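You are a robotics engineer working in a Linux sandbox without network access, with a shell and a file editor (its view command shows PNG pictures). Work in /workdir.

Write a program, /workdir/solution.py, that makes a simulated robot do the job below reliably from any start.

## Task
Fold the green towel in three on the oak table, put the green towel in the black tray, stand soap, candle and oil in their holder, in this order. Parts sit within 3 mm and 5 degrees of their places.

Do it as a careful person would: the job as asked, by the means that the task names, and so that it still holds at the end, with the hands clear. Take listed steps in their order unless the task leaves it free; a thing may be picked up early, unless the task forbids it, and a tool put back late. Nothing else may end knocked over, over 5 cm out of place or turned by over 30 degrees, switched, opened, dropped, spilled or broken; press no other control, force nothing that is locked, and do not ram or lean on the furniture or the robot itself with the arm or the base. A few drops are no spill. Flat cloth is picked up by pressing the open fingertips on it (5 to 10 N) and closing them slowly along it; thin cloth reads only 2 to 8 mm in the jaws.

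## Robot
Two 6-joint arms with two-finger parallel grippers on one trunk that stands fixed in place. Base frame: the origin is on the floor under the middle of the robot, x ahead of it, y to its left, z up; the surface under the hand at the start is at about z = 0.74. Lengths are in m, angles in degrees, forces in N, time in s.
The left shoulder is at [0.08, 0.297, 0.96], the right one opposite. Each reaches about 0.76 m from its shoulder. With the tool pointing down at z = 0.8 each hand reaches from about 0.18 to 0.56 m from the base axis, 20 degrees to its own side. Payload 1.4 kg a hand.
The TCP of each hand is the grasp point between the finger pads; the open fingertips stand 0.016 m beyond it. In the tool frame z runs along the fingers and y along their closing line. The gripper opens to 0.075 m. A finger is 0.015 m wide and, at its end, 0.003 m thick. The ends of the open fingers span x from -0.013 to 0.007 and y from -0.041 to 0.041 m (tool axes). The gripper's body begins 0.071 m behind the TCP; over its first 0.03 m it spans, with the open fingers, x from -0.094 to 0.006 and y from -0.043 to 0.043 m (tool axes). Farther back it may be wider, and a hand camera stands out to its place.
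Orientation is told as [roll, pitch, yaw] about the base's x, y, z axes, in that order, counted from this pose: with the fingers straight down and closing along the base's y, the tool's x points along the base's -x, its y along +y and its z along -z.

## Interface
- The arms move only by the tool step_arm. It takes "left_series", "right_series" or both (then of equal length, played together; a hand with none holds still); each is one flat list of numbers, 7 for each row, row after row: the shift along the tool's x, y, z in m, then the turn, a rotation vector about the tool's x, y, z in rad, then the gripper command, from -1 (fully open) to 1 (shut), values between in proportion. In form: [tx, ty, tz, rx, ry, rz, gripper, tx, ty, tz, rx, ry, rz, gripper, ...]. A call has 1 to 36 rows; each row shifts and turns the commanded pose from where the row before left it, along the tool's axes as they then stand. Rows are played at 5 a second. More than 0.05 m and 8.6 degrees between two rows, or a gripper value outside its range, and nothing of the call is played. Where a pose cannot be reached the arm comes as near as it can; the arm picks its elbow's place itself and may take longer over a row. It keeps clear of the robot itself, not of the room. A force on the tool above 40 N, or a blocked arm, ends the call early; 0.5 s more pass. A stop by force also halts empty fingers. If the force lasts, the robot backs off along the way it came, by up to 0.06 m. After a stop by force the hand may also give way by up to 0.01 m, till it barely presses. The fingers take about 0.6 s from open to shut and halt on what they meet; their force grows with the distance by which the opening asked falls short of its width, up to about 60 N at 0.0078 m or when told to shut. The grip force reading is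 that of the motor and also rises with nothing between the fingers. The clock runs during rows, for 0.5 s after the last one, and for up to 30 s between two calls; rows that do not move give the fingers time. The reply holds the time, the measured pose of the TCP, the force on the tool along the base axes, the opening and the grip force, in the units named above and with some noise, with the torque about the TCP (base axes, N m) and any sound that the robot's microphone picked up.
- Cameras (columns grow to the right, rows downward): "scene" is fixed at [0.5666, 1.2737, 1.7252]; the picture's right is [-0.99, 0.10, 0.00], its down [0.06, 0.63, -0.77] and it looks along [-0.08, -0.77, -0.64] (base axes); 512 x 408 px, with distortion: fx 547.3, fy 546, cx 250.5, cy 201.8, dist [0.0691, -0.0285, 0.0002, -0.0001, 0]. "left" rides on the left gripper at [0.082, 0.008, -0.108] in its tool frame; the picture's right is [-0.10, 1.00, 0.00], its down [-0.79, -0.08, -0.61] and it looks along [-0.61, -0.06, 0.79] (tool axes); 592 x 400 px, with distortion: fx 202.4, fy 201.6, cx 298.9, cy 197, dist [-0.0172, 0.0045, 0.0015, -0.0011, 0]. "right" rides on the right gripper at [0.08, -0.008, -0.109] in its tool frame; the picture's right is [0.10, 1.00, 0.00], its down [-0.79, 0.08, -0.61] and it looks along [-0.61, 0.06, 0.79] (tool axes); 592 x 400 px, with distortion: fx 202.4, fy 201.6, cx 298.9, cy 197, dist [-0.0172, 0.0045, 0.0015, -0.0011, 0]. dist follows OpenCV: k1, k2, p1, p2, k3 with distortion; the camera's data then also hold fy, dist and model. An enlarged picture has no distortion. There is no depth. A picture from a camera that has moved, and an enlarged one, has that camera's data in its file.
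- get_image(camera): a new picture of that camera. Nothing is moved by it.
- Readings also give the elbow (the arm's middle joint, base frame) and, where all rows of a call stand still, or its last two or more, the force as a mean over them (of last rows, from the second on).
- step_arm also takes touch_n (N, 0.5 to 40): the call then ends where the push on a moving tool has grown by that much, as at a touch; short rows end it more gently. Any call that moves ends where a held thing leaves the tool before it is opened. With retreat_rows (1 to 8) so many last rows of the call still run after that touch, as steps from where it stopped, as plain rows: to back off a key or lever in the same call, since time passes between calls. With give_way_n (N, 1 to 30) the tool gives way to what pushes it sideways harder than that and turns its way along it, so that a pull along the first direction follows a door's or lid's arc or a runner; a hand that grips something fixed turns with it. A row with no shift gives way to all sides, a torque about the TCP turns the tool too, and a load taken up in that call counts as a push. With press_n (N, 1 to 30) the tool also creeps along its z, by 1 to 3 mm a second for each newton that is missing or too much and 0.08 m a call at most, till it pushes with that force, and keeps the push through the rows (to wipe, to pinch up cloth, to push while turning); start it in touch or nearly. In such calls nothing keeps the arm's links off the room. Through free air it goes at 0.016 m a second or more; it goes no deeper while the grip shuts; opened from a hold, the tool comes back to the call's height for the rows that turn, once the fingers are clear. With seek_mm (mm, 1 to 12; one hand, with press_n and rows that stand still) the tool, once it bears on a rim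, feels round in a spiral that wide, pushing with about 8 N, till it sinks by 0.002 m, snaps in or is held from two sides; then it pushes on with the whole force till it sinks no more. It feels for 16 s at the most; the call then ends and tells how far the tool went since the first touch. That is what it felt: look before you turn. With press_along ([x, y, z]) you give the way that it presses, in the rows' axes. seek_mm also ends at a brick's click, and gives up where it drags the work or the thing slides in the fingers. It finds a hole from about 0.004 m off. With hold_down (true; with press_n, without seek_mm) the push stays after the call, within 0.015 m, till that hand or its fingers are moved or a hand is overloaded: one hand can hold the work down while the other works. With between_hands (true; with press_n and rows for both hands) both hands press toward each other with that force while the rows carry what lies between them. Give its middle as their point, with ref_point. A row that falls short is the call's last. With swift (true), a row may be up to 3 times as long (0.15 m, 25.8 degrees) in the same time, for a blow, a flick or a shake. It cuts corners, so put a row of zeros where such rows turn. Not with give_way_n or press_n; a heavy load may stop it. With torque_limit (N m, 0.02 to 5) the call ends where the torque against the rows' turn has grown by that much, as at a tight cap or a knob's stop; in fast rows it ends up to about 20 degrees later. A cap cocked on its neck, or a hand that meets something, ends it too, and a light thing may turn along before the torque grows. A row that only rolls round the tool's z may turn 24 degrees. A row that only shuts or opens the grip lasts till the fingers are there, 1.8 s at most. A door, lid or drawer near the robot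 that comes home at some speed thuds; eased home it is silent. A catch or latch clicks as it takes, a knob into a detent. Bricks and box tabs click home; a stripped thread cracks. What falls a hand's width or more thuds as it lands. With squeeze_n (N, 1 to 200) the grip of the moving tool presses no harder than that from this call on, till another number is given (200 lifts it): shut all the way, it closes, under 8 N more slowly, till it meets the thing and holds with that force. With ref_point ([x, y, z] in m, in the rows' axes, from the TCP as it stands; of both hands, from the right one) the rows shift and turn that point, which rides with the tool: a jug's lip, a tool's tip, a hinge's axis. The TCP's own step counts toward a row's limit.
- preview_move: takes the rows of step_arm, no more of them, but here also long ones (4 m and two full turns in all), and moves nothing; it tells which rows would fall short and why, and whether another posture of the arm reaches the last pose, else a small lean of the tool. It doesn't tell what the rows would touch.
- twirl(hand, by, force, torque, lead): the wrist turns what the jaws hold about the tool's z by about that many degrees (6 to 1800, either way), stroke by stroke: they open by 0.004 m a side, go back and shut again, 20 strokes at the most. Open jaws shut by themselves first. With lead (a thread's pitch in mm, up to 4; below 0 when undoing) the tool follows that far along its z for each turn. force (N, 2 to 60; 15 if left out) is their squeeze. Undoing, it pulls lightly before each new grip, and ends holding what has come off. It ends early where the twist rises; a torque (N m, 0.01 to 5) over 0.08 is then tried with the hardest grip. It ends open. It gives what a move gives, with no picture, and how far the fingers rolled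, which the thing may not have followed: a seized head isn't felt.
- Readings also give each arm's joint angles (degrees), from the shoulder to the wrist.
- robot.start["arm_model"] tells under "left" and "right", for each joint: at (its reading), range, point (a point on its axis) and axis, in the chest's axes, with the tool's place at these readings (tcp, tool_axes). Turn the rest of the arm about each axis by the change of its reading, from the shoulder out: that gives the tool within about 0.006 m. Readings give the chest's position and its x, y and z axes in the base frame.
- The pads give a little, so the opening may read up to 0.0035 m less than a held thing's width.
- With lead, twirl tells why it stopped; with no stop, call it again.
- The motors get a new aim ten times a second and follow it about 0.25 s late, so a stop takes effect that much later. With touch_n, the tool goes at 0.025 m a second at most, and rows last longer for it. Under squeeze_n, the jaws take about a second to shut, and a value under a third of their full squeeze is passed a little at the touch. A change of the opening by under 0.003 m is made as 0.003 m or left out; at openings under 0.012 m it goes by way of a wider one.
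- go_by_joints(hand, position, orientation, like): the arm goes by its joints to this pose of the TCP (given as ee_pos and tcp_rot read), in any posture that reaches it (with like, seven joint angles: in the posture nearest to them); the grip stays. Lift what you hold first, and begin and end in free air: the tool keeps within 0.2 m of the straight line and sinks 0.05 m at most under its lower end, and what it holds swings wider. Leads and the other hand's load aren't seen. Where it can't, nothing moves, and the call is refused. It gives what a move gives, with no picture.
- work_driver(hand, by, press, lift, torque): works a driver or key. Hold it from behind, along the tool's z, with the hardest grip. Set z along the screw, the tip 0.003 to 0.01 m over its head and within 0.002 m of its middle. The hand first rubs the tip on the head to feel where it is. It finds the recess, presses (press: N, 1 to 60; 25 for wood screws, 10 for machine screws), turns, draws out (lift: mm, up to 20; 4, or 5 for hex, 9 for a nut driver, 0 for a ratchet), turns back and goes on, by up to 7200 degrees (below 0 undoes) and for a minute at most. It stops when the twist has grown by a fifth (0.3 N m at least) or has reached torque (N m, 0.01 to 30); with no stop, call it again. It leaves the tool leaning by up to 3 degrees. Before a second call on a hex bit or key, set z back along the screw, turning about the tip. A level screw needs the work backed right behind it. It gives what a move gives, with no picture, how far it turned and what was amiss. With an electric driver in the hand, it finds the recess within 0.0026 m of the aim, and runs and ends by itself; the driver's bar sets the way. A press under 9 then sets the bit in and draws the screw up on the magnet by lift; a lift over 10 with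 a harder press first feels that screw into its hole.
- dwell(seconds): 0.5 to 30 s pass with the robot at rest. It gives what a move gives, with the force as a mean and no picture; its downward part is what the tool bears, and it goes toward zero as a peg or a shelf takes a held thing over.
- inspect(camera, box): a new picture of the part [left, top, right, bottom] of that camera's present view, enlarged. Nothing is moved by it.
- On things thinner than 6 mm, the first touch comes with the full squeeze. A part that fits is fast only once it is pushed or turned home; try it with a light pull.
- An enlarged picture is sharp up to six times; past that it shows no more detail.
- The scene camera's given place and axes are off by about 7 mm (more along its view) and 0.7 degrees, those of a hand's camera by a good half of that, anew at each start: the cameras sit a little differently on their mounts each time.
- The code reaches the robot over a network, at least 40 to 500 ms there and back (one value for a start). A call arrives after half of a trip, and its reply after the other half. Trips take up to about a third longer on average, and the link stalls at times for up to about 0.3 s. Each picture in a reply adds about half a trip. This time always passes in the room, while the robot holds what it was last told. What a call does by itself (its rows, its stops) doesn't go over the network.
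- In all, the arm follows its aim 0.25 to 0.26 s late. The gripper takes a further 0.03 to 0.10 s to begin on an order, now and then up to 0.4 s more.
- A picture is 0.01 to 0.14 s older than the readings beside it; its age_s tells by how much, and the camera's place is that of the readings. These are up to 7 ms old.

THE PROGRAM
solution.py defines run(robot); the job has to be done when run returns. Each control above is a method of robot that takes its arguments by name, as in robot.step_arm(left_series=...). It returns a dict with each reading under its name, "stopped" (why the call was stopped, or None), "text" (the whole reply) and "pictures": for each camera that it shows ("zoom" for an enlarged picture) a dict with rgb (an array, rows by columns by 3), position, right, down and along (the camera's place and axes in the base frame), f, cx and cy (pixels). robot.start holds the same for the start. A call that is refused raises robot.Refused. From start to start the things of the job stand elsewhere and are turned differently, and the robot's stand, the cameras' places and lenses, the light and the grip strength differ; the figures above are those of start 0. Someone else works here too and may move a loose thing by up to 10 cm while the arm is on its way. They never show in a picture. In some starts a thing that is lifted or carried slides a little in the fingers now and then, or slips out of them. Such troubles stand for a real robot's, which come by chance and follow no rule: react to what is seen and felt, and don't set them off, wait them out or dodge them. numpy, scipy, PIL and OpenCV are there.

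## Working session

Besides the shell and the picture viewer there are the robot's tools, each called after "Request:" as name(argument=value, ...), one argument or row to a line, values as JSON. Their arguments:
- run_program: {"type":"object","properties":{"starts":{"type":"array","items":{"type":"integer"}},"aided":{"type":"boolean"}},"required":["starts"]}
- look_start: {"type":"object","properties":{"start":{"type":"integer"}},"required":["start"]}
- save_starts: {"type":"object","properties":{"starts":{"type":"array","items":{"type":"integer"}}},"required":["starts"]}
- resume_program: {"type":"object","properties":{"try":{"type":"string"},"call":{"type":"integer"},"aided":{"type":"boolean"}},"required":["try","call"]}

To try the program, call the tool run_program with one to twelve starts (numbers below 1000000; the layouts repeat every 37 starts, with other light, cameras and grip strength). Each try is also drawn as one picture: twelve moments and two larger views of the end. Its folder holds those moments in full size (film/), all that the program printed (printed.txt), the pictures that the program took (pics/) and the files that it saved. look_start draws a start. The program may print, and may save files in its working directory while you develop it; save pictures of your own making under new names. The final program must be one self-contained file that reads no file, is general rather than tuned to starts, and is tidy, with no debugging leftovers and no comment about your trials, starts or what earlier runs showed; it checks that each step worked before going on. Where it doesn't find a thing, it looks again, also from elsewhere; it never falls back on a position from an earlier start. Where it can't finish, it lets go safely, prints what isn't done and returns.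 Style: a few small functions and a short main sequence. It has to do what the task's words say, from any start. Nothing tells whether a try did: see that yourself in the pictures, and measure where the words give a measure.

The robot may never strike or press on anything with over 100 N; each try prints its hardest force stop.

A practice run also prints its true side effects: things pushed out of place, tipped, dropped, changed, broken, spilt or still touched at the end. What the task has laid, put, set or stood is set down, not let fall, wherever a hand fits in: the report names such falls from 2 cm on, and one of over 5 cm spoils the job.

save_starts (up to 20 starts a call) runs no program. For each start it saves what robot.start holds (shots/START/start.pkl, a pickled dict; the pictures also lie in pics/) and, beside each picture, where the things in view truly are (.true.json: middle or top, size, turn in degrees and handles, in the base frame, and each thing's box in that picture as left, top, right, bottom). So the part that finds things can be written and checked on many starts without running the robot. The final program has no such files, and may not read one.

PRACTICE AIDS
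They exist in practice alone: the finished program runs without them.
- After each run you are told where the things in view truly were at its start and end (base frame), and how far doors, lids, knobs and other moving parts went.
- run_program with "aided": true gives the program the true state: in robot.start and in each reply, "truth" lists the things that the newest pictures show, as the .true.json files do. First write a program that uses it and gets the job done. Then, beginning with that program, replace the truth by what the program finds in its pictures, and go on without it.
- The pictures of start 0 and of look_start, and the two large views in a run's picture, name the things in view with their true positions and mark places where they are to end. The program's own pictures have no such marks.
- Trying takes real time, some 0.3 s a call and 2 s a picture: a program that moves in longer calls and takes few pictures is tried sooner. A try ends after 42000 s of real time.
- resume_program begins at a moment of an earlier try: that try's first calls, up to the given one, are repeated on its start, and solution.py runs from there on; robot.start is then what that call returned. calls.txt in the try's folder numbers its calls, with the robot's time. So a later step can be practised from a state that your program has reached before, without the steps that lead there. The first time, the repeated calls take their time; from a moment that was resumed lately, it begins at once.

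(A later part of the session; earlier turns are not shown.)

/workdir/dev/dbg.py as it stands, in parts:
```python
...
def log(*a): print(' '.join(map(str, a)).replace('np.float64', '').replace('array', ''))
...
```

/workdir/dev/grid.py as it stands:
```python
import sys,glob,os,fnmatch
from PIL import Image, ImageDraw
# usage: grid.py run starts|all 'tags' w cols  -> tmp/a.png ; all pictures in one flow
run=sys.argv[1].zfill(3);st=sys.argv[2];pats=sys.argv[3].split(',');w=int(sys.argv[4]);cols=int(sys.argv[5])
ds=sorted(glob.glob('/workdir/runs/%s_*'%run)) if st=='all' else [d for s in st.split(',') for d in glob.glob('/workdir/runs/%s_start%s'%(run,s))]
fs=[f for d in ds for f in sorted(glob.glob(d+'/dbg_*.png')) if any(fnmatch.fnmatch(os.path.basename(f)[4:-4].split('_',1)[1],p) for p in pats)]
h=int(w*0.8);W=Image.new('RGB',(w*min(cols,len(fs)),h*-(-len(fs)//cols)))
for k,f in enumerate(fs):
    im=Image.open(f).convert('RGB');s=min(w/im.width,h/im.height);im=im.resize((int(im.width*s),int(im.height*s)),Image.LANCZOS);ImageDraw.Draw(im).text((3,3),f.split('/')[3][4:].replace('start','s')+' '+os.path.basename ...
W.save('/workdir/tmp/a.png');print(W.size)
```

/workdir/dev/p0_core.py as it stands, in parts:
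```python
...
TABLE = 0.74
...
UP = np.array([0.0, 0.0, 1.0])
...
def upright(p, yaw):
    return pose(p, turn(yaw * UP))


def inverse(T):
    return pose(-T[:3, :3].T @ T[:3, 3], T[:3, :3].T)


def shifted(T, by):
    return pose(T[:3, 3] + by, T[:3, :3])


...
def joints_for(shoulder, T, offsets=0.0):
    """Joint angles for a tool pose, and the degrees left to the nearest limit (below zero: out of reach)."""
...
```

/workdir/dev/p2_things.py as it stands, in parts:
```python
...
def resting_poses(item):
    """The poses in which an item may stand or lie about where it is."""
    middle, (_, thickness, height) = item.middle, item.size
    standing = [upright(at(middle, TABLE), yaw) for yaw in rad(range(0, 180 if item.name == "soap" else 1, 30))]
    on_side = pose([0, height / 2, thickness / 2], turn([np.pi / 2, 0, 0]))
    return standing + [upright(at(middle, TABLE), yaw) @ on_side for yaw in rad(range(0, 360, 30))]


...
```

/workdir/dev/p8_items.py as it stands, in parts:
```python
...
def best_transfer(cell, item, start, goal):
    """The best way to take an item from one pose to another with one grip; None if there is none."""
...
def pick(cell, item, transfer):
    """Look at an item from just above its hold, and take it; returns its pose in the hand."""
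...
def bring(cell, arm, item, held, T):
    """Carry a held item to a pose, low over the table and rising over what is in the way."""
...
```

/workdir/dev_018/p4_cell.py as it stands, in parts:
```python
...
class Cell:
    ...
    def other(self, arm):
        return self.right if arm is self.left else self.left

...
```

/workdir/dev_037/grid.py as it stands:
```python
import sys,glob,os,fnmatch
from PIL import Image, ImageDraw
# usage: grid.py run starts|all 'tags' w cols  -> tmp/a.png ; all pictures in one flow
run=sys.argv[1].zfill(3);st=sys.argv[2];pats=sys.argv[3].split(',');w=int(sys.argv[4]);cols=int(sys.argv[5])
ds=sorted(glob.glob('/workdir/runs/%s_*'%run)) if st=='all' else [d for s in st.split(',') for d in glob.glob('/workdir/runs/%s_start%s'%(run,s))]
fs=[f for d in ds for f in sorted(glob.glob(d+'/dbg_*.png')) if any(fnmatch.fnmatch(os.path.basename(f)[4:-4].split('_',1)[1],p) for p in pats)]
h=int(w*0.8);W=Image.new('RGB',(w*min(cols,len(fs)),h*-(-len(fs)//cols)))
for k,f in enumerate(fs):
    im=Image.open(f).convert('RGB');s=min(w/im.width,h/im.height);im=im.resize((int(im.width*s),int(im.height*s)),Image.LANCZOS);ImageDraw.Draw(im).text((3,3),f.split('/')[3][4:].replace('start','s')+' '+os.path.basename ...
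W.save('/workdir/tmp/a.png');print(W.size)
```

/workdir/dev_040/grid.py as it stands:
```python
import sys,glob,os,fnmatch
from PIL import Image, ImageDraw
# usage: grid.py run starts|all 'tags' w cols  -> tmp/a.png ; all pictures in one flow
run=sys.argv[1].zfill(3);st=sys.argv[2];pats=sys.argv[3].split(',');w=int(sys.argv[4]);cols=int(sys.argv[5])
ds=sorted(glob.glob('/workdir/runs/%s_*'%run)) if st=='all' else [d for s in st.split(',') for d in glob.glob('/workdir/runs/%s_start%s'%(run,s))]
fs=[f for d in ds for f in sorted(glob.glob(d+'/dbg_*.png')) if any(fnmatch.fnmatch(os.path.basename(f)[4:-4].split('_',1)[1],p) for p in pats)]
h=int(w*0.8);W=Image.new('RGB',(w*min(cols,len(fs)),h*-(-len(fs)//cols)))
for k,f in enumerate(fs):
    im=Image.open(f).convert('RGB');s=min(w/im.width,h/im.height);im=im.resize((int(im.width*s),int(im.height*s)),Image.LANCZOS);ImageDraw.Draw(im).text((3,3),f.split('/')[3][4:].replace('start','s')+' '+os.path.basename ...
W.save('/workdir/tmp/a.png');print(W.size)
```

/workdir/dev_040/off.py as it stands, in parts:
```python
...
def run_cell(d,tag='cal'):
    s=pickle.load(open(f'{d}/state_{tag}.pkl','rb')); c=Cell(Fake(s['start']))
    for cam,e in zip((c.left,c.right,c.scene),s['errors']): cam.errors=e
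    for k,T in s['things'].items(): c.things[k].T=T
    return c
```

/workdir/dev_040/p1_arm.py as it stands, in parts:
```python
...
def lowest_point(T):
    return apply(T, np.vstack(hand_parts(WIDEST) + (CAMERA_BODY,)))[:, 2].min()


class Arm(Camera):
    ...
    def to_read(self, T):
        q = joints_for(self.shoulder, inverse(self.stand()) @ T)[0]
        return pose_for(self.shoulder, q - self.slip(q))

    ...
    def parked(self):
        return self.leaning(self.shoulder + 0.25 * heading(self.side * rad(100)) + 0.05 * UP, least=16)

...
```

Request:
run_program(
  starts=[38,39,40,41,46,54,55,61,62,63,69,71],
  aided=true,
)

```text
start 38: the program ran to its end; ended at 145 s after 72 calls; force stops 1, the hardest at 71 N; side effects: none; picture: runs/043_start38/film.png
truly, at the start (base frame, m): green towel middle [0.487, -0.124, 0.762], its own corners [[0.392, -0.044, 0.748], [0.483, -0.071, 0.743], [0.611, -0.223, 0.743], [0.501, -0.063, 0.742]], 27% lying open; oak table top [0.535, -0.08, 0.74], turned 90.0 degrees; guest tray top [0.424, -0.363, 0.745], turned -96.0 degrees; stone holder middle [0.586, 0.298, 0.755], turned -123.0 degrees; guest soap middle [0.436, 0.41, 0.77], turned -66.0 degrees; votive candle middle [0.318, 0.108, 0.767], turned 79.0 degrees; bath oil middle [0.351, 0.379, 0.782], turned 115.0 degrees; black tray middle [0.424, -0.363, 0.751], turned -96.0 degrees
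truly, at the end (base frame, m): green towel middle [0.487, -0.124, 0.762], its own corners [[0.392, -0.044, 0.748], [0.483, -0.071, 0.743], [0.611, -0.223, 0.743], [0.501, -0.063, 0.742]], 27% lying open; guest tray top [0.424, -0.363, 0.745], turned -96.0 degrees; stone holder middle [0.586, 0.298, 0.755], turned -123.0 degrees; guest soap middle [0.436, 0.41, 0.77], turned -66.0 degrees; votive candle middle [0.318, 0.108, 0.767], turned 79.0 degrees; bath oil middle [0.841, 0.028, 0.756], turned 147.0 degrees
EXC

start 39: the program ran to its end; ended at 248 s after 159 calls; force stops 0; side effects: none; picture: runs/043_start39/film.png
truly, at the start (base frame, m): green towel middle [0.449, -0.256, 0.768], its own corners [[0.366, -0.158, 0.749], [0.45, -0.19, 0.743], [0.549, -0.366, 0.745], [0.5, -0.192, 0.743]], 20% lying open; oak table top [0.485, -0.23, 0.74], turned 90.0 degrees; guest tray top [0.483, -0.527, 0.745], turned -81.0 degrees; stone holder middle [0.495, 0.221, 0.755], turned 19.0 degrees; guest soap middle [0.361, 0.308, 0.77], turned 167.0 degrees; votive candle middle [0.221, 0.019, 0.767], turned 157.0 degrees; bath oil middle [0.31, 0.051, 0.782], turned 117.0 degrees; black tray middle [0.483, -0.527, 0.751], turned -81.0 degrees
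truly, at the end (base frame, m): green towel middle [0.449, -0.256, 0.768], its own corners [[0.366, -0.158, 0.749], [0.45, -0.19, 0.743], [0.549, -0.366, 0.745], [0.5, -0.192, 0.743]], 20% lying open; guest tray top [0.483, -0.527, 0.745], turned -81.0 degrees; stone holder middle [0.495, 0.221, 0.755], turned 19.0 degrees; guest soap middle [0.484, 0.255, 0.786], turned -161.0 degrees; votive candle middle [0.476, 0.193, 0.783], turned 164.0 degrees; bath oil middle [0.533, 0.213, 0.798], turned -129.0 degrees; black pebble middle [0.31, 0.631, 0.748], turned -93.0 degrees

start 40: the program ran to its end; ended at 266 s after 164 calls; force stops 0; side effects: none; picture: runs/043_start40/film.png
truly, at the start (base frame, m): green towel middle [0.495, 0.007, 0.765], its own corners [[0.396, 0.096, 0.749], [0.494, 0.069, 0.743], [0.59, -0.104, 0.757], [0.513, 0.061, 0.745]], 22% lying open; oak table top [0.585, -0.03, 0.74], turned 90.0 degrees; guest tray top [0.56, -0.461, 0.745], turned -98.0 degrees; stone holder middle [0.607, 0.215, 0.755], turned 162.0 degrees; guest soap middle [0.36, 0.472, 0.77], turned -100.0 degrees; votive candle middle [0.469, 0.422, 0.767], turned 140.0 degrees; bath oil middle [0.326, 0.18, 0.782], turned 167.0 degrees; black pebble middle [0.409, 0.831, 0.748], turned -93.0 degrees; red pebble middle [0.495, 0.839, 0.749], turned -95.0 degrees
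truly, at the end (base frame, m): green towel middle [0.495, 0.007, 0.765], its own corners [[0.396, 0.096, 0.749], [0.494, 0.069, 0.743], [0.59, -0.104, 0.757], [0.513, 0.061, 0.745]], 22% lying open; oak table top [0.585, -0.03, 0.74], turned 90.0 degrees; guest tray top [0.56, -0.461, 0.745], turned -98.0 degrees; stone holder middle [0.607, 0.215, 0.755], turned 162.0 degrees; guest soap middle [0.36, 0.472, 0.77], turned -100.0 degrees; votive candle middle [0.638, 0.585, 0.757], turned 90.0 degrees; bath oil middle [0.326, 0.18, 0.782], turned 167.0 degrees

start 41: the program ran to its end; ended at 281 s after 208 calls; force stops 0; side effects: none; picture: runs/043_start41/film.png
truly, at the start (base frame, m): green towel middle [0.45, -0.233, 0.769], its own corners [[0.353, -0.155, 0.745], [0.444, -0.173, 0.743], [0.565, -0.335, 0.743], [0.446, -0.179, 0.75]], 18% lying open; guest tray top [0.391, -0.51, 0.745], turned -76.0 degrees; stone holder middle [0.61, 0.078, 0.755], turned 145.0 degrees; guest soap middle [0.4, 0.297, 0.77], turned -114.0 degrees; votive candle middle [0.356, 0.04, 0.767], turned -137.0 degrees; bath oil middle [0.227, 0.203, 0.782], turned -74.0 degrees; black tray middle [0.391, -0.51, 0.751], turned -76.0 degrees
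truly, at the end (base frame, m): green towel middle [0.45, -0.233, 0.769], its own corners [[0.353, -0.155, 0.745], [0.444, -0.173, 0.743], [0.565, -0.335, 0.743], [0.446, -0.179, 0.75]], 18% lying open; guest tray top [0.391, -0.51, 0.745], turned -76.0 degrees; stone holder middle [0.61, 0.078, 0.755], turned 145.0 degrees; guest soap middle [0.4, 0.297, 0.77], turned -114.0 degrees; votive candle middle [0.358, 0.035, 0.767], turned -139.0 degrees; bath oil middle [0.546, 0.385, 0.746], turned -95.0 degrees; black pebble middle [0.31, 0.631, 0.748], turned -93.0 degrees

start 46: the program ran to its end; ended at 342 s after 220 calls; force stops 0; side effects: none; picture: runs/043_start46/film.png
truly, at the start (base frame, m): green towel middle [0.592, -0.071, 0.766], its own corners [[0.498, 0.009, 0.746], [0.585, -0.012, 0.743], [0.704, -0.171, 0.744], [0.615, -0.007, 0.743]], 20% lying open; oak table top [0.635, -0.08, 0.74], turned 90.0 degrees; guest tray top [0.53, -0.383, 0.745], turned -73.0 degrees; stone holder middle [0.738, 0.379, 0.755], turned -12.0 degrees; guest soap middle [0.537, 0.248, 0.77], turned 114.0 degrees; votive candle middle [0.373, 0.225, 0.767], turned -131.0 degrees; bath oil middle [0.512, 0.148, 0.782], turned -179.0 degrees; black pebble middle [0.459, 0.781, 0.748], turned -93.0 degrees; red pebble middle [0.545, 0.789, 0.749], turned -95.0 degrees; black tray middle [0.53, -0.383, 0.751], turned -73.0 degrees
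truly, at the end (base frame, m): green towel middle [0.592, -0.071, 0.766], its own corners [[0.498, 0.009, 0.746], [0.585, -0.012, 0.743], [0.704, -0.171, 0.744], [0.615, -0.007, 0.743]], 20% lying open; oak table top [0.635, -0.08, 0.74], turned 90.0 degrees; guest tray top [0.53, -0.383, 0.745], turned -73.0 degrees; stone holder middle [0.71, 0.37, 0.755], turned 0.0 degrees; guest soap middle [0.71, 0.406, 0.786], turned -180.0 degrees; votive candle middle [0.683, 0.349, 0.783], turned -30.0 degrees; bath oil middle [0.744, 0.349, 0.798], turned -158.0 degrees

start 54: the program ran to its end; ended at 207 s after 162 calls; force stops 0; side effects: none; picture: runs/043_start54/film.png
truly, at the start (base frame, m): green towel middle [0.509, -0.192, 0.771], its own corners [[0.441, -0.078, 0.748], [0.54, -0.146, 0.743], [0.574, -0.326, 0.743], [0.541, -0.136, 0.757]], 17% lying open; oak table top [0.585, -0.13, 0.74], turned 90.0 degrees; guest tray top [0.572, -0.509, 0.745], turned -79.0 degrees; stone holder middle [0.49, 0.367, 0.755], turned -29.0 degrees; guest soap middle [0.589, 0.128, 0.77], turned -51.0 degrees; votive candle middle [0.346, 0.417, 0.767], turned -59.0 degrees; bath oil middle [0.381, 0.166, 0.782], turned 119.0 degrees
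truly, at the end (base frame, m): green towel middle [0.509, -0.192, 0.771], its own corners [[0.441, -0.078, 0.748], [0.54, -0.146, 0.743], [0.574, -0.326, 0.743], [0.541, -0.136, 0.757]], 17% lying open; oak table top [0.585, -0.13, 0.74], turned 90.0 degrees; guest tray top [0.572, -0.509, 0.745], turned -79.0 degrees; stone holder middle [0.49, 0.367, 0.755], turned -29.0 degrees; guest soap middle [0.507, 0.399, 0.786], turned -29.0 degrees; votive candle middle [0.456, 0.363, 0.783], turned -62.0 degrees; bath oil middle [0.509, 0.333, 0.798], turned 65.0 degrees

start 55: the program ran to its end; ended at 368 s after 271 calls; force stops 0; side effects: none; picture: runs/043_start55/film.png
truly, at the start (base frame, m): green towel middle [0.404, -0.349, 0.767], its own corners [[0.285, -0.282, 0.746], [0.391, -0.284, 0.743], [0.532, -0.421, 0.743], [0.428, -0.317, 0.743]], 20% lying open; oak table top [0.535, -0.33, 0.74], turned 90.0 degrees; guest tray top [0.478, -0.636, 0.745], turned -107.0 degrees; stone holder middle [0.59, -0.019, 0.755], turned 128.0 degrees; guest soap middle [0.365, 0.143, 0.77], turned 18.0 degrees; votive candle middle [0.322, -0.031, 0.767], turned 43.0 degrees; bath oil middle [0.368, 0.052, 0.782], turned 8.0 degrees; black pebble middle [0.36, 0.531, 0.748], turned -93.0 degrees; red pebble middle [0.445, 0.538, 0.749], turned -95.0 degrees; candle cup middle [0.53, 0.53, 0.746], turned 90.0 degrees; grey pebble middle [0.361, 0.674, 0.749], turned -86.0 degrees; candle cup middle [0.53, 0.61, 0.746], turned 90.0 degrees; white pebble middle [0.444, 0.685, 0.748], turned -84.0 degrees; tea light middle [0.605, 0.61, 0.748], turned 90.0 degrees; yellow pebble middle [0.53, 0.706, 0.748], turned -88.0 degrees
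truly, at the end (base frame, m): green towel middle [0.404, -0.349, 0.767], its own corners [[0.285, -0.282, 0.746], [0.391, -0.284, 0.743], [0.532, -0.421, 0.743], [0.428, -0.317, 0.743]], 20% lying open; oak table top [0.535, -0.33, 0.74], turned 90.0 degrees; guest tray top [0.478, -0.636, 0.745], turned -107.0 degrees; stone holder middle [0.59, -0.019, 0.755], turned 128.0 degrees; guest soap middle [0.563, -0.041, 0.786], turned -52.0 degrees; votive candle middle [0.624, -0.029, 0.783], turned -15.0 degrees; bath oil middle [0.587, 0.019, 0.798], turned 6.0 degrees; black pebble middle [0.36, 0.531, 0.748], turned -93.0 degrees; grey pebble middle [0.361, 0.674, 0.749], turned -86.0 degrees

start 61: the program ran to its end; ended at 227 s after 164 calls; force stops 0; side effects: none; picture: runs/043_start61/film.png
truly, at the start (base frame, m): green towel middle [0.46, 0.047, 0.766], its own corners [[0.345, 0.109, 0.748], [0.44, 0.112, 0.743], [0.586, -0.03, 0.743], [0.456, 0.113, 0.747]], 20% lying open; oak table top [0.485, 0.07, 0.74], turned 90.0 degrees; guest tray top [0.352, -0.344, 0.745], turned -95.0 degrees; stone holder middle [0.45, 0.545, 0.755], turned 66.0 degrees; guest soap middle [0.367, 0.377, 0.77], turned -162.0 degrees; votive candle middle [0.289, 0.521, 0.767], turned 123.0 degrees; bath oil middle [0.2, 0.476, 0.782], turned 176.0 degrees
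truly, at the end (base frame, m): green towel middle [0.46, 0.047, 0.766], its own corners [[0.345, 0.109, 0.748], [0.44, 0.112, 0.743], [0.586, -0.03, 0.743], [0.456, 0.113, 0.747]], 20% lying open; oak table top [0.485, 0.07, 0.74], turned 90.0 degrees; guest tray top [0.352, -0.344, 0.745], turned -95.0 degrees; stone holder middle [0.45, 0.545, 0.755], turned 66.0 degrees; guest soap middle [0.418, 0.561, 0.786], turned -114.0 degrees; votive candle middle [0.348, 0.601, 0.763], turned 174.0 degrees; bath oil middle [0.2, 0.476, 0.782], turned 176.0 degrees

start 62: the program ran to its end; ended at 420 s after 307 calls; force stops 0; side effects: none; picture: runs/043_start62/film.png
truly, at the start (base frame, m): green towel middle [0.556, -0.229, 0.77], its own corners [[0.508, -0.111, 0.745], [0.586, -0.183, 0.743], [0.615, -0.359, 0.743], [0.601, -0.186, 0.743]], 18% lying open; oak table top [0.585, -0.23, 0.74], turned 90.0 degrees; guest tray top [0.46, -0.55, 0.745], turned -106.0 degrees; stone holder middle [0.65, 0.079, 0.755], turned -125.0 degrees; guest soap middle [0.316, 0.167, 0.77], turned -110.0 degrees; votive candle middle [0.46, 0.071, 0.767], turned 149.0 degrees; bath oil middle [0.46, 0.278, 0.782], turned 73.0 degrees; black pebble middle [0.41, 0.631, 0.748], turned -93.0 degrees; red pebble middle [0.495, 0.638, 0.749], turned -95.0 degrees; grey pebble middle [0.411, 0.774, 0.749], turned -86.0 degrees; black tray middle [0.46, -0.55, 0.751], turned -106.0 degrees
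truly, at the end (base frame, m): green towel middle [0.556, -0.229, 0.77], its own corners [[0.508, -0.111, 0.745], [0.586, -0.183, 0.743], [0.615, -0.359, 0.743], [0.601, -0.186, 0.743]], 18% lying open; guest tray top [0.46, -0.55, 0.745], turned -106.0 degrees; stone holder middle [0.619, 0.1, 0.755], turned -137.0 degrees; guest soap middle [0.644, 0.074, 0.786], turned -138.0 degrees; votive candle middle [0.626, 0.135, 0.783], turned -176.0 degrees; bath oil middle [0.611, 0.094, 0.784], turned 112.0 degrees

start 63: the program ran to its end; ended at 250 s after 160 calls; force stops 0; side effects: none; picture: runs/043_start63/film.png
truly, at the start (base frame, m): green towel middle [0.476, -0.023, 0.763], its own corners [[0.377, 0.067, 0.749], [0.475, 0.03, 0.744], [0.567, -0.144, 0.743], [0.505, 0.031, 0.743]], 25% lying open; oak table top [0.485, -0.03, 0.74], turned 90.0 degrees; guest tray top [0.454, -0.39, 0.745], turned -109.0 degrees; stone holder middle [0.531, 0.456, 0.755], turned 40.0 degrees; guest soap middle [0.304, 0.257, 0.77], turned 95.0 degrees; votive candle middle [0.457, 0.267, 0.767], turned 12.0 degrees; bath oil middle [0.391, 0.318, 0.782], turned 170.0 degrees
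truly, at the end (base frame, m): green towel middle [0.476, -0.023, 0.763], its own corners [[0.377, 0.067, 0.749], [0.475, 0.03, 0.744], [0.567, -0.144, 0.743], [0.505, 0.031, 0.743]], 25% lying open; guest tray top [0.454, -0.39, 0.745], turned -109.0 degrees; stone holder middle [0.531, 0.456, 0.755], turned 40.0 degrees; guest soap middle [0.508, 0.483, 0.786], turned -140.0 degrees; votive candle middle [0.523, 0.423, 0.783], turned 96.0 degrees; bath oil middle [0.57, 0.462, 0.798], turned 172.0 degrees

start 69: the program ran to its end; ended at 251 s after 175 calls; force stops 0; side effects: none; picture: runs/043_start69/film.png
truly, at the start (base frame, m): green towel middle [0.469, 0.017, 0.766], its own corners [[0.355, 0.08, 0.747], [0.461, 0.075, 0.743], [0.587, -0.07, 0.748], [0.438, 0.085, 0.745]], 20% lying open; oak table top [0.585, -0.03, 0.74], turned 90.0 degrees; guest tray top [0.523, -0.398, 0.745], turned -109.0 degrees; stone holder middle [0.737, 0.377, 0.755], turned -46.0 degrees; guest soap middle [0.538, 0.193, 0.77], turned 180.0 degrees; votive candle middle [0.341, 0.378, 0.767], turned -145.0 degrees; bath oil middle [0.35, 0.297, 0.782], turned -132.0 degrees; black tray middle [0.523, -0.398, 0.751], turned -109.0 degrees
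truly, at the end (base frame, m): green towel middle [0.469, 0.017, 0.766], its own corners [[0.355, 0.08, 0.747], [0.461, 0.075, 0.743], [0.587, -0.07, 0.748], [0.438, 0.085, 0.745]], 20% lying open; oak table top [0.585, -0.03, 0.74], turned 90.0 degrees; guest tray top [0.523, -0.398, 0.745], turned -109.0 degrees; stone holder middle [0.702, 0.377, 0.755], turned -63.0 degrees; guest soap middle [0.735, 0.393, 0.786], turned -63.0 degrees; votive candle middle [0.672, 0.392, 0.783], turned -114.0 degrees; bath oil middle [0.7, 0.338, 0.798], turned -177.0 degrees

start 71: the program ran to its end; ended at 125 s after 70 calls; force stops 1, the hardest at 59 N; side effects: gs holder is still touched; picture: runs/043_start71/film.png
truly, at the start (base frame, m): green towel middle [0.496, -0.226, 0.766], its own corners [[0.381, -0.168, 0.749], [0.489, -0.171, 0.743], [0.604, -0.307, 0.75], [0.5, -0.17, 0.749]], 21% lying open; oak table top [0.585, -0.28, 0.74], turned 90.0 degrees; guest tray top [0.549, -0.621, 0.745], turned -78.0 degrees; stone holder middle [0.512, 0.023, 0.755], turned 0.0 degrees; guest soap middle [0.346, 0.041, 0.77], turned -14.0 degrees; votive candle middle [0.409, 0.149, 0.767], turned 152.0 degrees; bath oil middle [0.396, -0.034, 0.782], turned -89.0 degrees; black pebble middle [0.41, 0.581, 0.748], turned -93.0 degrees; red pebble middle [0.495, 0.588, 0.749], turned -95.0 degrees; candle cup middle [0.58, 0.58, 0.746], turned 90.0 degrees; grey pebble middle [0.411, 0.724, 0.749], turned -86.0 degrees; candle cup middle [0.58, 0.66, 0.746], turned 90.0 degrees; white pebble middle [0.494, 0.735, 0.748], turned -84.0 degrees
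truly, at the end (base frame, m): green towel middle [0.496, -0.226, 0.766], its own corners [[0.381, -0.168, 0.749], [0.489, -0.171, 0.743], [0.604, -0.307, 0.75], [0.5, -0.17, 0.749]], 21% lying open; oak table top [0.585, -0.28, 0.74], turned 90.0 degrees; guest tray top [0.549, -0.621, 0.745], turned -78.0 degrees; stone holder middle [0.518, 0.028, 0.755], turned 1.0 degrees; guest soap middle [0.346, 0.041, 0.77], turned -14.0 degrees; votive candle middle [0.409, 0.149, 0.767], turned 152.0 degrees; bath oil middle [0.489, 0.014, 0.781], turned -70.0 degrees
EXC
```

```bash
cd /workdir; cat > dev/lg.sh <<'EOF'
#!/bin/bash
# lg.sh run start from-pattern exclude-regex width
sed -n "/$3/,\$p" /workdir/runs/$(printf %03d $1)_start$2/log.txt | grep -vE "^(Trouble|STATE|$4)" | sed 's/np.float64//g; s/array//g; s/  */ /g' | cut -c1-${5:-160}
EOF
chmod +x dev/lg.sh; for s in 38 71; do echo == $s; dev/lg.sh 43 $s LAY 'zzz|    ' 260 | tail -22; done; grep -h misfit runs/043*/log.txt | cut -c1-12,26- | tr '\n' ' '
```

```text
== 38
LAY oil [0.44 0.2 ] 1
 #63 t=122/207 R18 [ 0.017 -0.54 1.029] w75.0 F[ 0 0 -1] 
 #64 t=128/213 L26 [0.351 0.374 0.856] w75.0 F[0 0 0] 
pick 0.98 [-0.8 -0.1]
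 #67 t=130/216 L4 [0.348 0.374 0.791] w58.1 F[0 0 2] 
 #68 t=132/217 L2 [0.349 0.375 0.785] w58.1 F[-2 0 2] 
 #69 t=134/219 L3 [0.349 0.375 0.785] w31.9 F[-1 0 0] {'squeeze_n': 30} 
 #70 t=142/230 L36 [0.539 0.179 0.779] w31.9 F[ 0 1 -2] stopped in row 36 (left hand): the force on the tool passed its limit at 71 N (the readings are from after the ['stops so far: 1, the hardest at 71 N'] [[24.1, 63.4, 0.0, 127.6, -90.4, 134.2, 81.6]]
FAILED lay_down a move was stopped: stopped in row 36 (left hand): the force on the tool passed its limit at 71 N (the readings are from after the stop); the commanded pose is now the measured one ['lay_down', 'set_on_table', 'bring', 'move']
 #71 t=144/233 L4 [0.543 0.179 0.799] w73.0 F[-9 0 24] R4 [ 0.017 -0.54 1.029] w75.0 F[ 0 -1 1] {'squeeze_n': 200} ['stops so far: 1, the hardest at 71 N'] 
 #72 t=145/234 L24 [0.543 0.179 0.799] w73.0 F[-9 1 23] ['left hand out of reach, approached as far as the arm can: row 1 (row 1: joint 4 at its end (1 is at the shoulder); short by 0.046 m and 0.0 degrees)', 'stops so far: 1, the hardest at 71 N'] [[24.2, 62.
Traceback (most recent call last):
 File "solution.py", line 2164, in run
 File "solution.py", line 2290, in experiment
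 File "solution.py", line 945, in park
 File "solution.py", line 936, in travel
 File "solution.py", line 535, in move
<run_path>.Failed: a hand did not get where it was sent
== 71
LAY oil [ 0.36 -0.08] 1
 #61 t=107/197 R16 [ 0.391 -0.034 0.861] w74.9 F[ 1 -1 0] 
pick 0.96 [ 1.9 -1. ]
 #64 t=109/200 R4 [ 0.392 -0.034 0.799] w58.0 F[-4 -1 1] 
 #65 t=110/200 R2 [ 0.393 -0.034 0.793] w58.0 F[-3 -2 1] 
 #66 t=112/203 R3 [ 0.394 -0.034 0.793] w31.7 F[0 1 1] {'squeeze_n': 30} 
 #67 t=120/214 R36 [0.62 0.03 0.879] w31.7 F[-4 -2 2] 
 #68 t=122/218 R24 [ 0.528 -0.013 0.836] w31.7 F[0 0 0] stopped in row 10 (right hand): the force on the tool passed its limit at 59 N (the readings are from after th ['stops so far: 1, the hardest at 59 N'] [[27.5, 63.0, 0.0, 119.3, -90.5, 62.8, -104.3]]
FAILED lay_down a move was stopped: stopped in row 10 (right hand): the force on the tool passed its limit at 59 N (the readings are from after the stop); the commanded pose is now the measured one ['lay_down', 'set_on_table', 'bring', 'move']
 #69 t=124/220 L4 [0.014 0.543 1.024] w74.9 F[-1 1 -1] R4 [ 0.526 -0.011 0.852] w73.8 F[-4 -3 8] {'squeeze_n': 200} ['stops so far: 1, the hardest at 59 N'] 
 #70 t=124/221 R34 [ 0.526 -0.011 0.852] w73.6 F[-3 -3 9] ['right hand out of reach, approached as far as the arm can: row 1 (row 1: joint 4 at its end (1 is at the shoulder); short by 0.046 m and 0.0 degrees)', 'stops so far: 1, the hardest at 59 N'] [[27.5, 
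Traceback (most recent call last):
 File "solution.py", line 2164, in run
 File "solution.py", line 2290, in experiment
 File "solution.py", line 945, in park
 File "solution.py", line 936, in travel
 File "solution.py", line 535, in move
<run_path>.Failed: a hand did not get where it was sent
misfit 0.3824 [2, 2, 1, 1] misfit 0.378 [2, 1, 2, 1] misfit 0.3914 [0, 1, 2, 1] misfit 0.488 [6, 1, 4, 2] misfit 0.527 [3, 1, 1, 1] misfit 0.574 [0, 1, 1, 1] misfit 0.423 [5, 1, 1, 1] misfit 0.448 [3, 1, 1, 0] misfit 0.505 [4, 0, 1, 1] misfit 0.490 [3, 2, 4, 1] misfit 0.584 [4, 3, 1, 0] misfit 0.4057 [3, 0, 0, 0] 
```

```bash
cd /workdir; cat > /tmp/v.py <<'EOF'
exec(open('/workdir/dev/off.py').read())
c=run_cell('/workdir/runs/043_start38'); it=c.things['oil']; start=it.T; it.T=upright([0.44,0.2,TABLE],0); goal=resting_poses(it)[-1]; it.T=start
t=best_transfer(c,it,start,goal); a=t.arm; a.other.read=a.other.to_read(a.other.parked()); a.read=a.to_read(t.pick.T); a.width=0.032
def show(T): q,s=joints_for(a.shoulder,T); print(T[:3,3].round(3),np.degrees(q).round(),round(s),round(lowest_point(T),3))
show(t.pick.T);show(t.place.T)
def move(p,**k):
    for T in p[a][::2]: show(T)
bring(c,a,it,inverse(a.T)@it.T,shifted(goal,0.02*UP))
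EOF
python /tmp/v.py; grep -n "70" runs/043_start38/calls.txt | tail -3 | cut -c1-300;  python - <<'EOF'
from PIL import Image
im=Image.open('/workdir/runs/043_start38/film.png');print(im.size);im.resize((1400,int(im.height*1400/im.width))).save('/workdir/tmp/a.png')
EOF
```

```text
[0.346 0.379 0.79 ] [ -9.  50.  89.  56.  36. -47.] 32 0.771
[0.436 0.193 0.762] [-29.  41.  92.  31.  45.  88.] 30 0.747
[0.346 0.379 0.81 ] [ -9.  46.  89.  59.  36. -47.] 29 0.791
[0.373 0.362 0.81 ] [-11.  42.  91.  49.  37. -35.] 39 0.778
[0.403 0.342 0.808] [-12.  38.  93.  37.  37. -24.] 51 0.77
[0.437 0.319 0.808] [-14.  35.  96.  24.  38. -12.] 50 0.77
[0.472 0.294 0.831] [-16.  30.  98.  13.  39.  -1.] 48 0.795
[0.505 0.266 0.825] [-17.  31. 103.  -6.  39.  11.] 43 0.797
[0.533 0.239 0.825] [-19.  33. 108. -27.  40.  23.] 38 0.78
[0.552 0.214 0.838] [-20.  36. 112. -48.  40.  34.] 34 0.77
[0.597 0.185 0.847] [-21.  47. 105. -65.  40.  45.] 23 0.768
[0.55  0.179 0.84 ] [ -23.   57.  115. -100.   42.   57.] -12 0.763
[0.525 0.174 0.841] [ -25.   72.  112. -124.   42.   69.] -36 0.769
[0.486 0.179 0.874] [ -26.   78.  112. -143.   43.   80.] -55 0.78
[0.433 0.195 0.893] [ -28.   86.  110. -163.   44.   92.] -75 0.765
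70:70 141.9 s step_arm
(1280, 1000)
```

```bash
cd /workdir; for s in 39 40 41 54 55 61 63; do echo == $s; dev/lg.sh 43 $s LAY '  #|find|tap|SURVEY|STRAIN|holder|SEATED|load|wig|pick' 130 | head -11; done; echo == 62;  dev/lg.sh 43 62 'PLAN oil' '  #|find' 130; python dev/grid.py 43 39,40,41,54,55,61,63 examine 180 9
```

```text
== 39
NOLAY soap
PLAN soap left tilt 0 0.018 0.44
PLAN candle left tilt 0 0.046 0.63
PLAN oil left tilt 10 0.033 0.73
RESULT [('soap', ([0.7, 0.3]), (0.016), (0.0)), ('candle', ([1.1, 0.5]), (0.0155), (-35.0)), ('oil', ([0.3, 0.7]), (0.016), (32.0)
== 40
LAY candle [0.44 0.44] 1
FAILED lay_down a move was stopped: stopped in row 6 (left hand): the arm was blocked; the commanded pose is now the measured one 
FAILED the candle is not to be seen ['do_item', 'find_items', 'survey', 'find']
FAILED the candle is not to be seen ['do_item', 'find_items', 'survey', 'find']
FAILED the candle is not to be seen ['do_item', 'find_items', 'survey', 'find']
FAILED the candle is not to be seen ['do_item', 'find_items', 'survey', 'find']
RESULT [('soap', ([ 314.3, -203.5]), (0.0), (-82.0)), ('candle', ([ 113.1, -340.7]), (-0.0105), (-72.0)), ('oil', ([223.4, 140.7])
== 41
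LAY oil [0.44 0.16] 4
FAILED the oil is not to be seen ['do_item', 'find_items', 'survey', 'find']
FAILED the oil is not to be seen ['do_item', 'find_items', 'survey', 'find']
FAILED the oil is not to be seen ['do_item', 'find_items', 'survey', 'find']
FAILED the oil is not to be seen ['do_item', 'find_items', 'survey', 'find']
RESULT [('soap', ([297.6, -94.3]), (0.0), (-79.0)), ('candle', ([210. , 200.6]), (-0.0005), (76.0)), ('oil', ([ 195.5, -194.2]), (
== 54
NOLAY soap
PLAN soap left tilt 35 0.018 2.22
PLAN candle left tilt 5 0.046 0.55
PLAN oil left tilt 0 0.033 0.34
RESULT [('soap', ([-0.6, 0.8]), (0.016), (0.0)), ('candle', ([0.4, 0.8]), (0.0155), (-33.0)), ('oil', ([0.1, 0.1]), (0.016), (-86.
== 55
LAY candle [ 0.36 -0.04] 1
FAILED lay_down the candle is not where it was ['lay_down', 'pick']
PLAN soap left tilt 45 0.018 2.58
FAILED a move was stopped: stopped in row 6 (left hand): the held thing left the tool; the commanded pose is now the measured one 
examine soap [(1.1), (1.1), (1.1), (1.1)] 1.0 [1.1 0.3 0. 0.2]
examine candle [(0.33), (0.36), (0.36), (1.1)] 1.0 [ 1.4 0.8 0.5 -0. ]
examine oil [(0.49), (0.56), (0.57), (0.84)] 1.0 [ 0.6 0.2 0. -0. ]
ASIDE soap left [0.392 0.118] [0.44 0.16] tilt 0
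PLAN soap left tilt 45 0.018 2.45
PLAN candle right tilt 45 0.046 3.22
FAILED the candle has slid in the fingers ['do_item', 'stand_in_holder']
== 61
LAY candle [0.32 0.6 ] 1
PLAN soap left tilt 0 0.018 0.44
PLAN candle left tilt 5 0.046 0.65
FAILED the candle is not where it was ['do_item', 'stand_in_holder', 'pick']
examine candle [(0.99), (0.99), (0.99), (0.99)] 0.0 [ 0.2 -0.1 0. -0. ]
examine oil [(0.4), (0.4), (0.42), (0.84)] 1.0 [ 0.3 0.3 0. -0. ]
FAILED the candle is out of reach ['do_item', 'stand_in_holder', 'set_aside', 'way_aside']
examine candle [(0.99), (0.99), (0.99), (0.99)] 0.0 [-0. 0.1 0. -0. ]
examine oil [(0.39), (0.39), (0.43), (0.89)] 1.0 [ 0.5 0. 0. -0. ]
FAILED the candle is out of reach ['do_item', 'stand_in_holder', 'set_aside', 'way_aside']
examine candle [(0.99), (0.99), (0.99), (0.99)] 0.0 [ 0.3 -0.3 0. -0. ]
== 63
NOLAY soap
PLAN soap left tilt 10 0.018 1.05
PLAN candle left tilt 5 0.046 0.65
PLAN oil left tilt 20 0.033 1.72
RESULT [('soap', ([-0.3, 0.1]), (0.016), (0.0)), ('candle', ([0.9, 0.7]), (0.0155), (56.0)), ('oil', ([0.7, 0.1]), (0.016), (-48.0
== 62
PLAN oil left tilt 30 0.033 2.47
pick 0.81 [-3.6 -0.3]
load 0.78 0
holder 0.79 [-6.1 0.7 0.6] left true [-5.4 -0.6 -1.7 -0.3]
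tap [-1.3 0.5 16.8] [-2.2 -0.3 0.8] 
SEATED left 0.54 12.5 ('oil', ([-0.4, -0.2]), (0.016), (18.0))
holder 0.89 [4.5 0.3 0. ] scene true [ 0.9 -0.6 -1.9 -0.1]
SEATED scene 1.0 1.0 ('soap', ([ 0.2, -0. ]), (0.016), (-1.0))
SEATED scene 1.0 3.4 ('candle', ([-0.1, 0.7]), (0.0155), (-37.0))
SEATED scene 0.59 0.4 ('oil', ([-0.4, -0.2]), (0.016), (18.0))
FAILED the oil does not stand in its seat ['do_item', 'stand_in_holder']
holder 0.9 [-0.1 -0.1 0. ] scene true [ 0.7 -0.6 -1.9 -0. ]
SURVEY [ 0.7 -0.6 -1.9 -0. ]
examine oil [(0.41), (0.42), (0.44), (0.64)] 1.0 [ 10.5 -6.5 -16. -0. ]
PLAN oil left tilt 45 0.033 3.87
pick 0.64 [6.2 5.5]
load 0.47 -1
holder 0.9 [-1.9 -1. -1.3] left true [-1.2 -1.6 -3.2 -0.3]
tap [ 0.6 -0.6 19.4] [ 2.4 -0.3 1. ] 
SEATED left 0.45 7.7 ('oil', ([-23.1, 19.5]), (0.002), (69.0))
holder 0.57 [ 3.5 -1. 0. ] scene true [ 2.9 -2.4 -2.8 1. ]
SEATED scene 1.0 2.0 ('soap', ([-0.6, 0.7]), (0.016), (-1.0))
SEATED scene 0.99 1.9 ('candle', ([-0.8, -0. ]), (0.0155), (-39.0))
SEATED scene 0.26 16.0 ('oil', ([-23.1, 19.5]), (0.002), (69.0))
RESULT [('soap', ([-0.6, 0.7]), (0.016), (-1.0)), ('candle', ([-0.8, -0. ]), (0.0155), (-39.0)), ('oil', ([-23.1, 19.5]), (0.002),
(1620, 288)
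```

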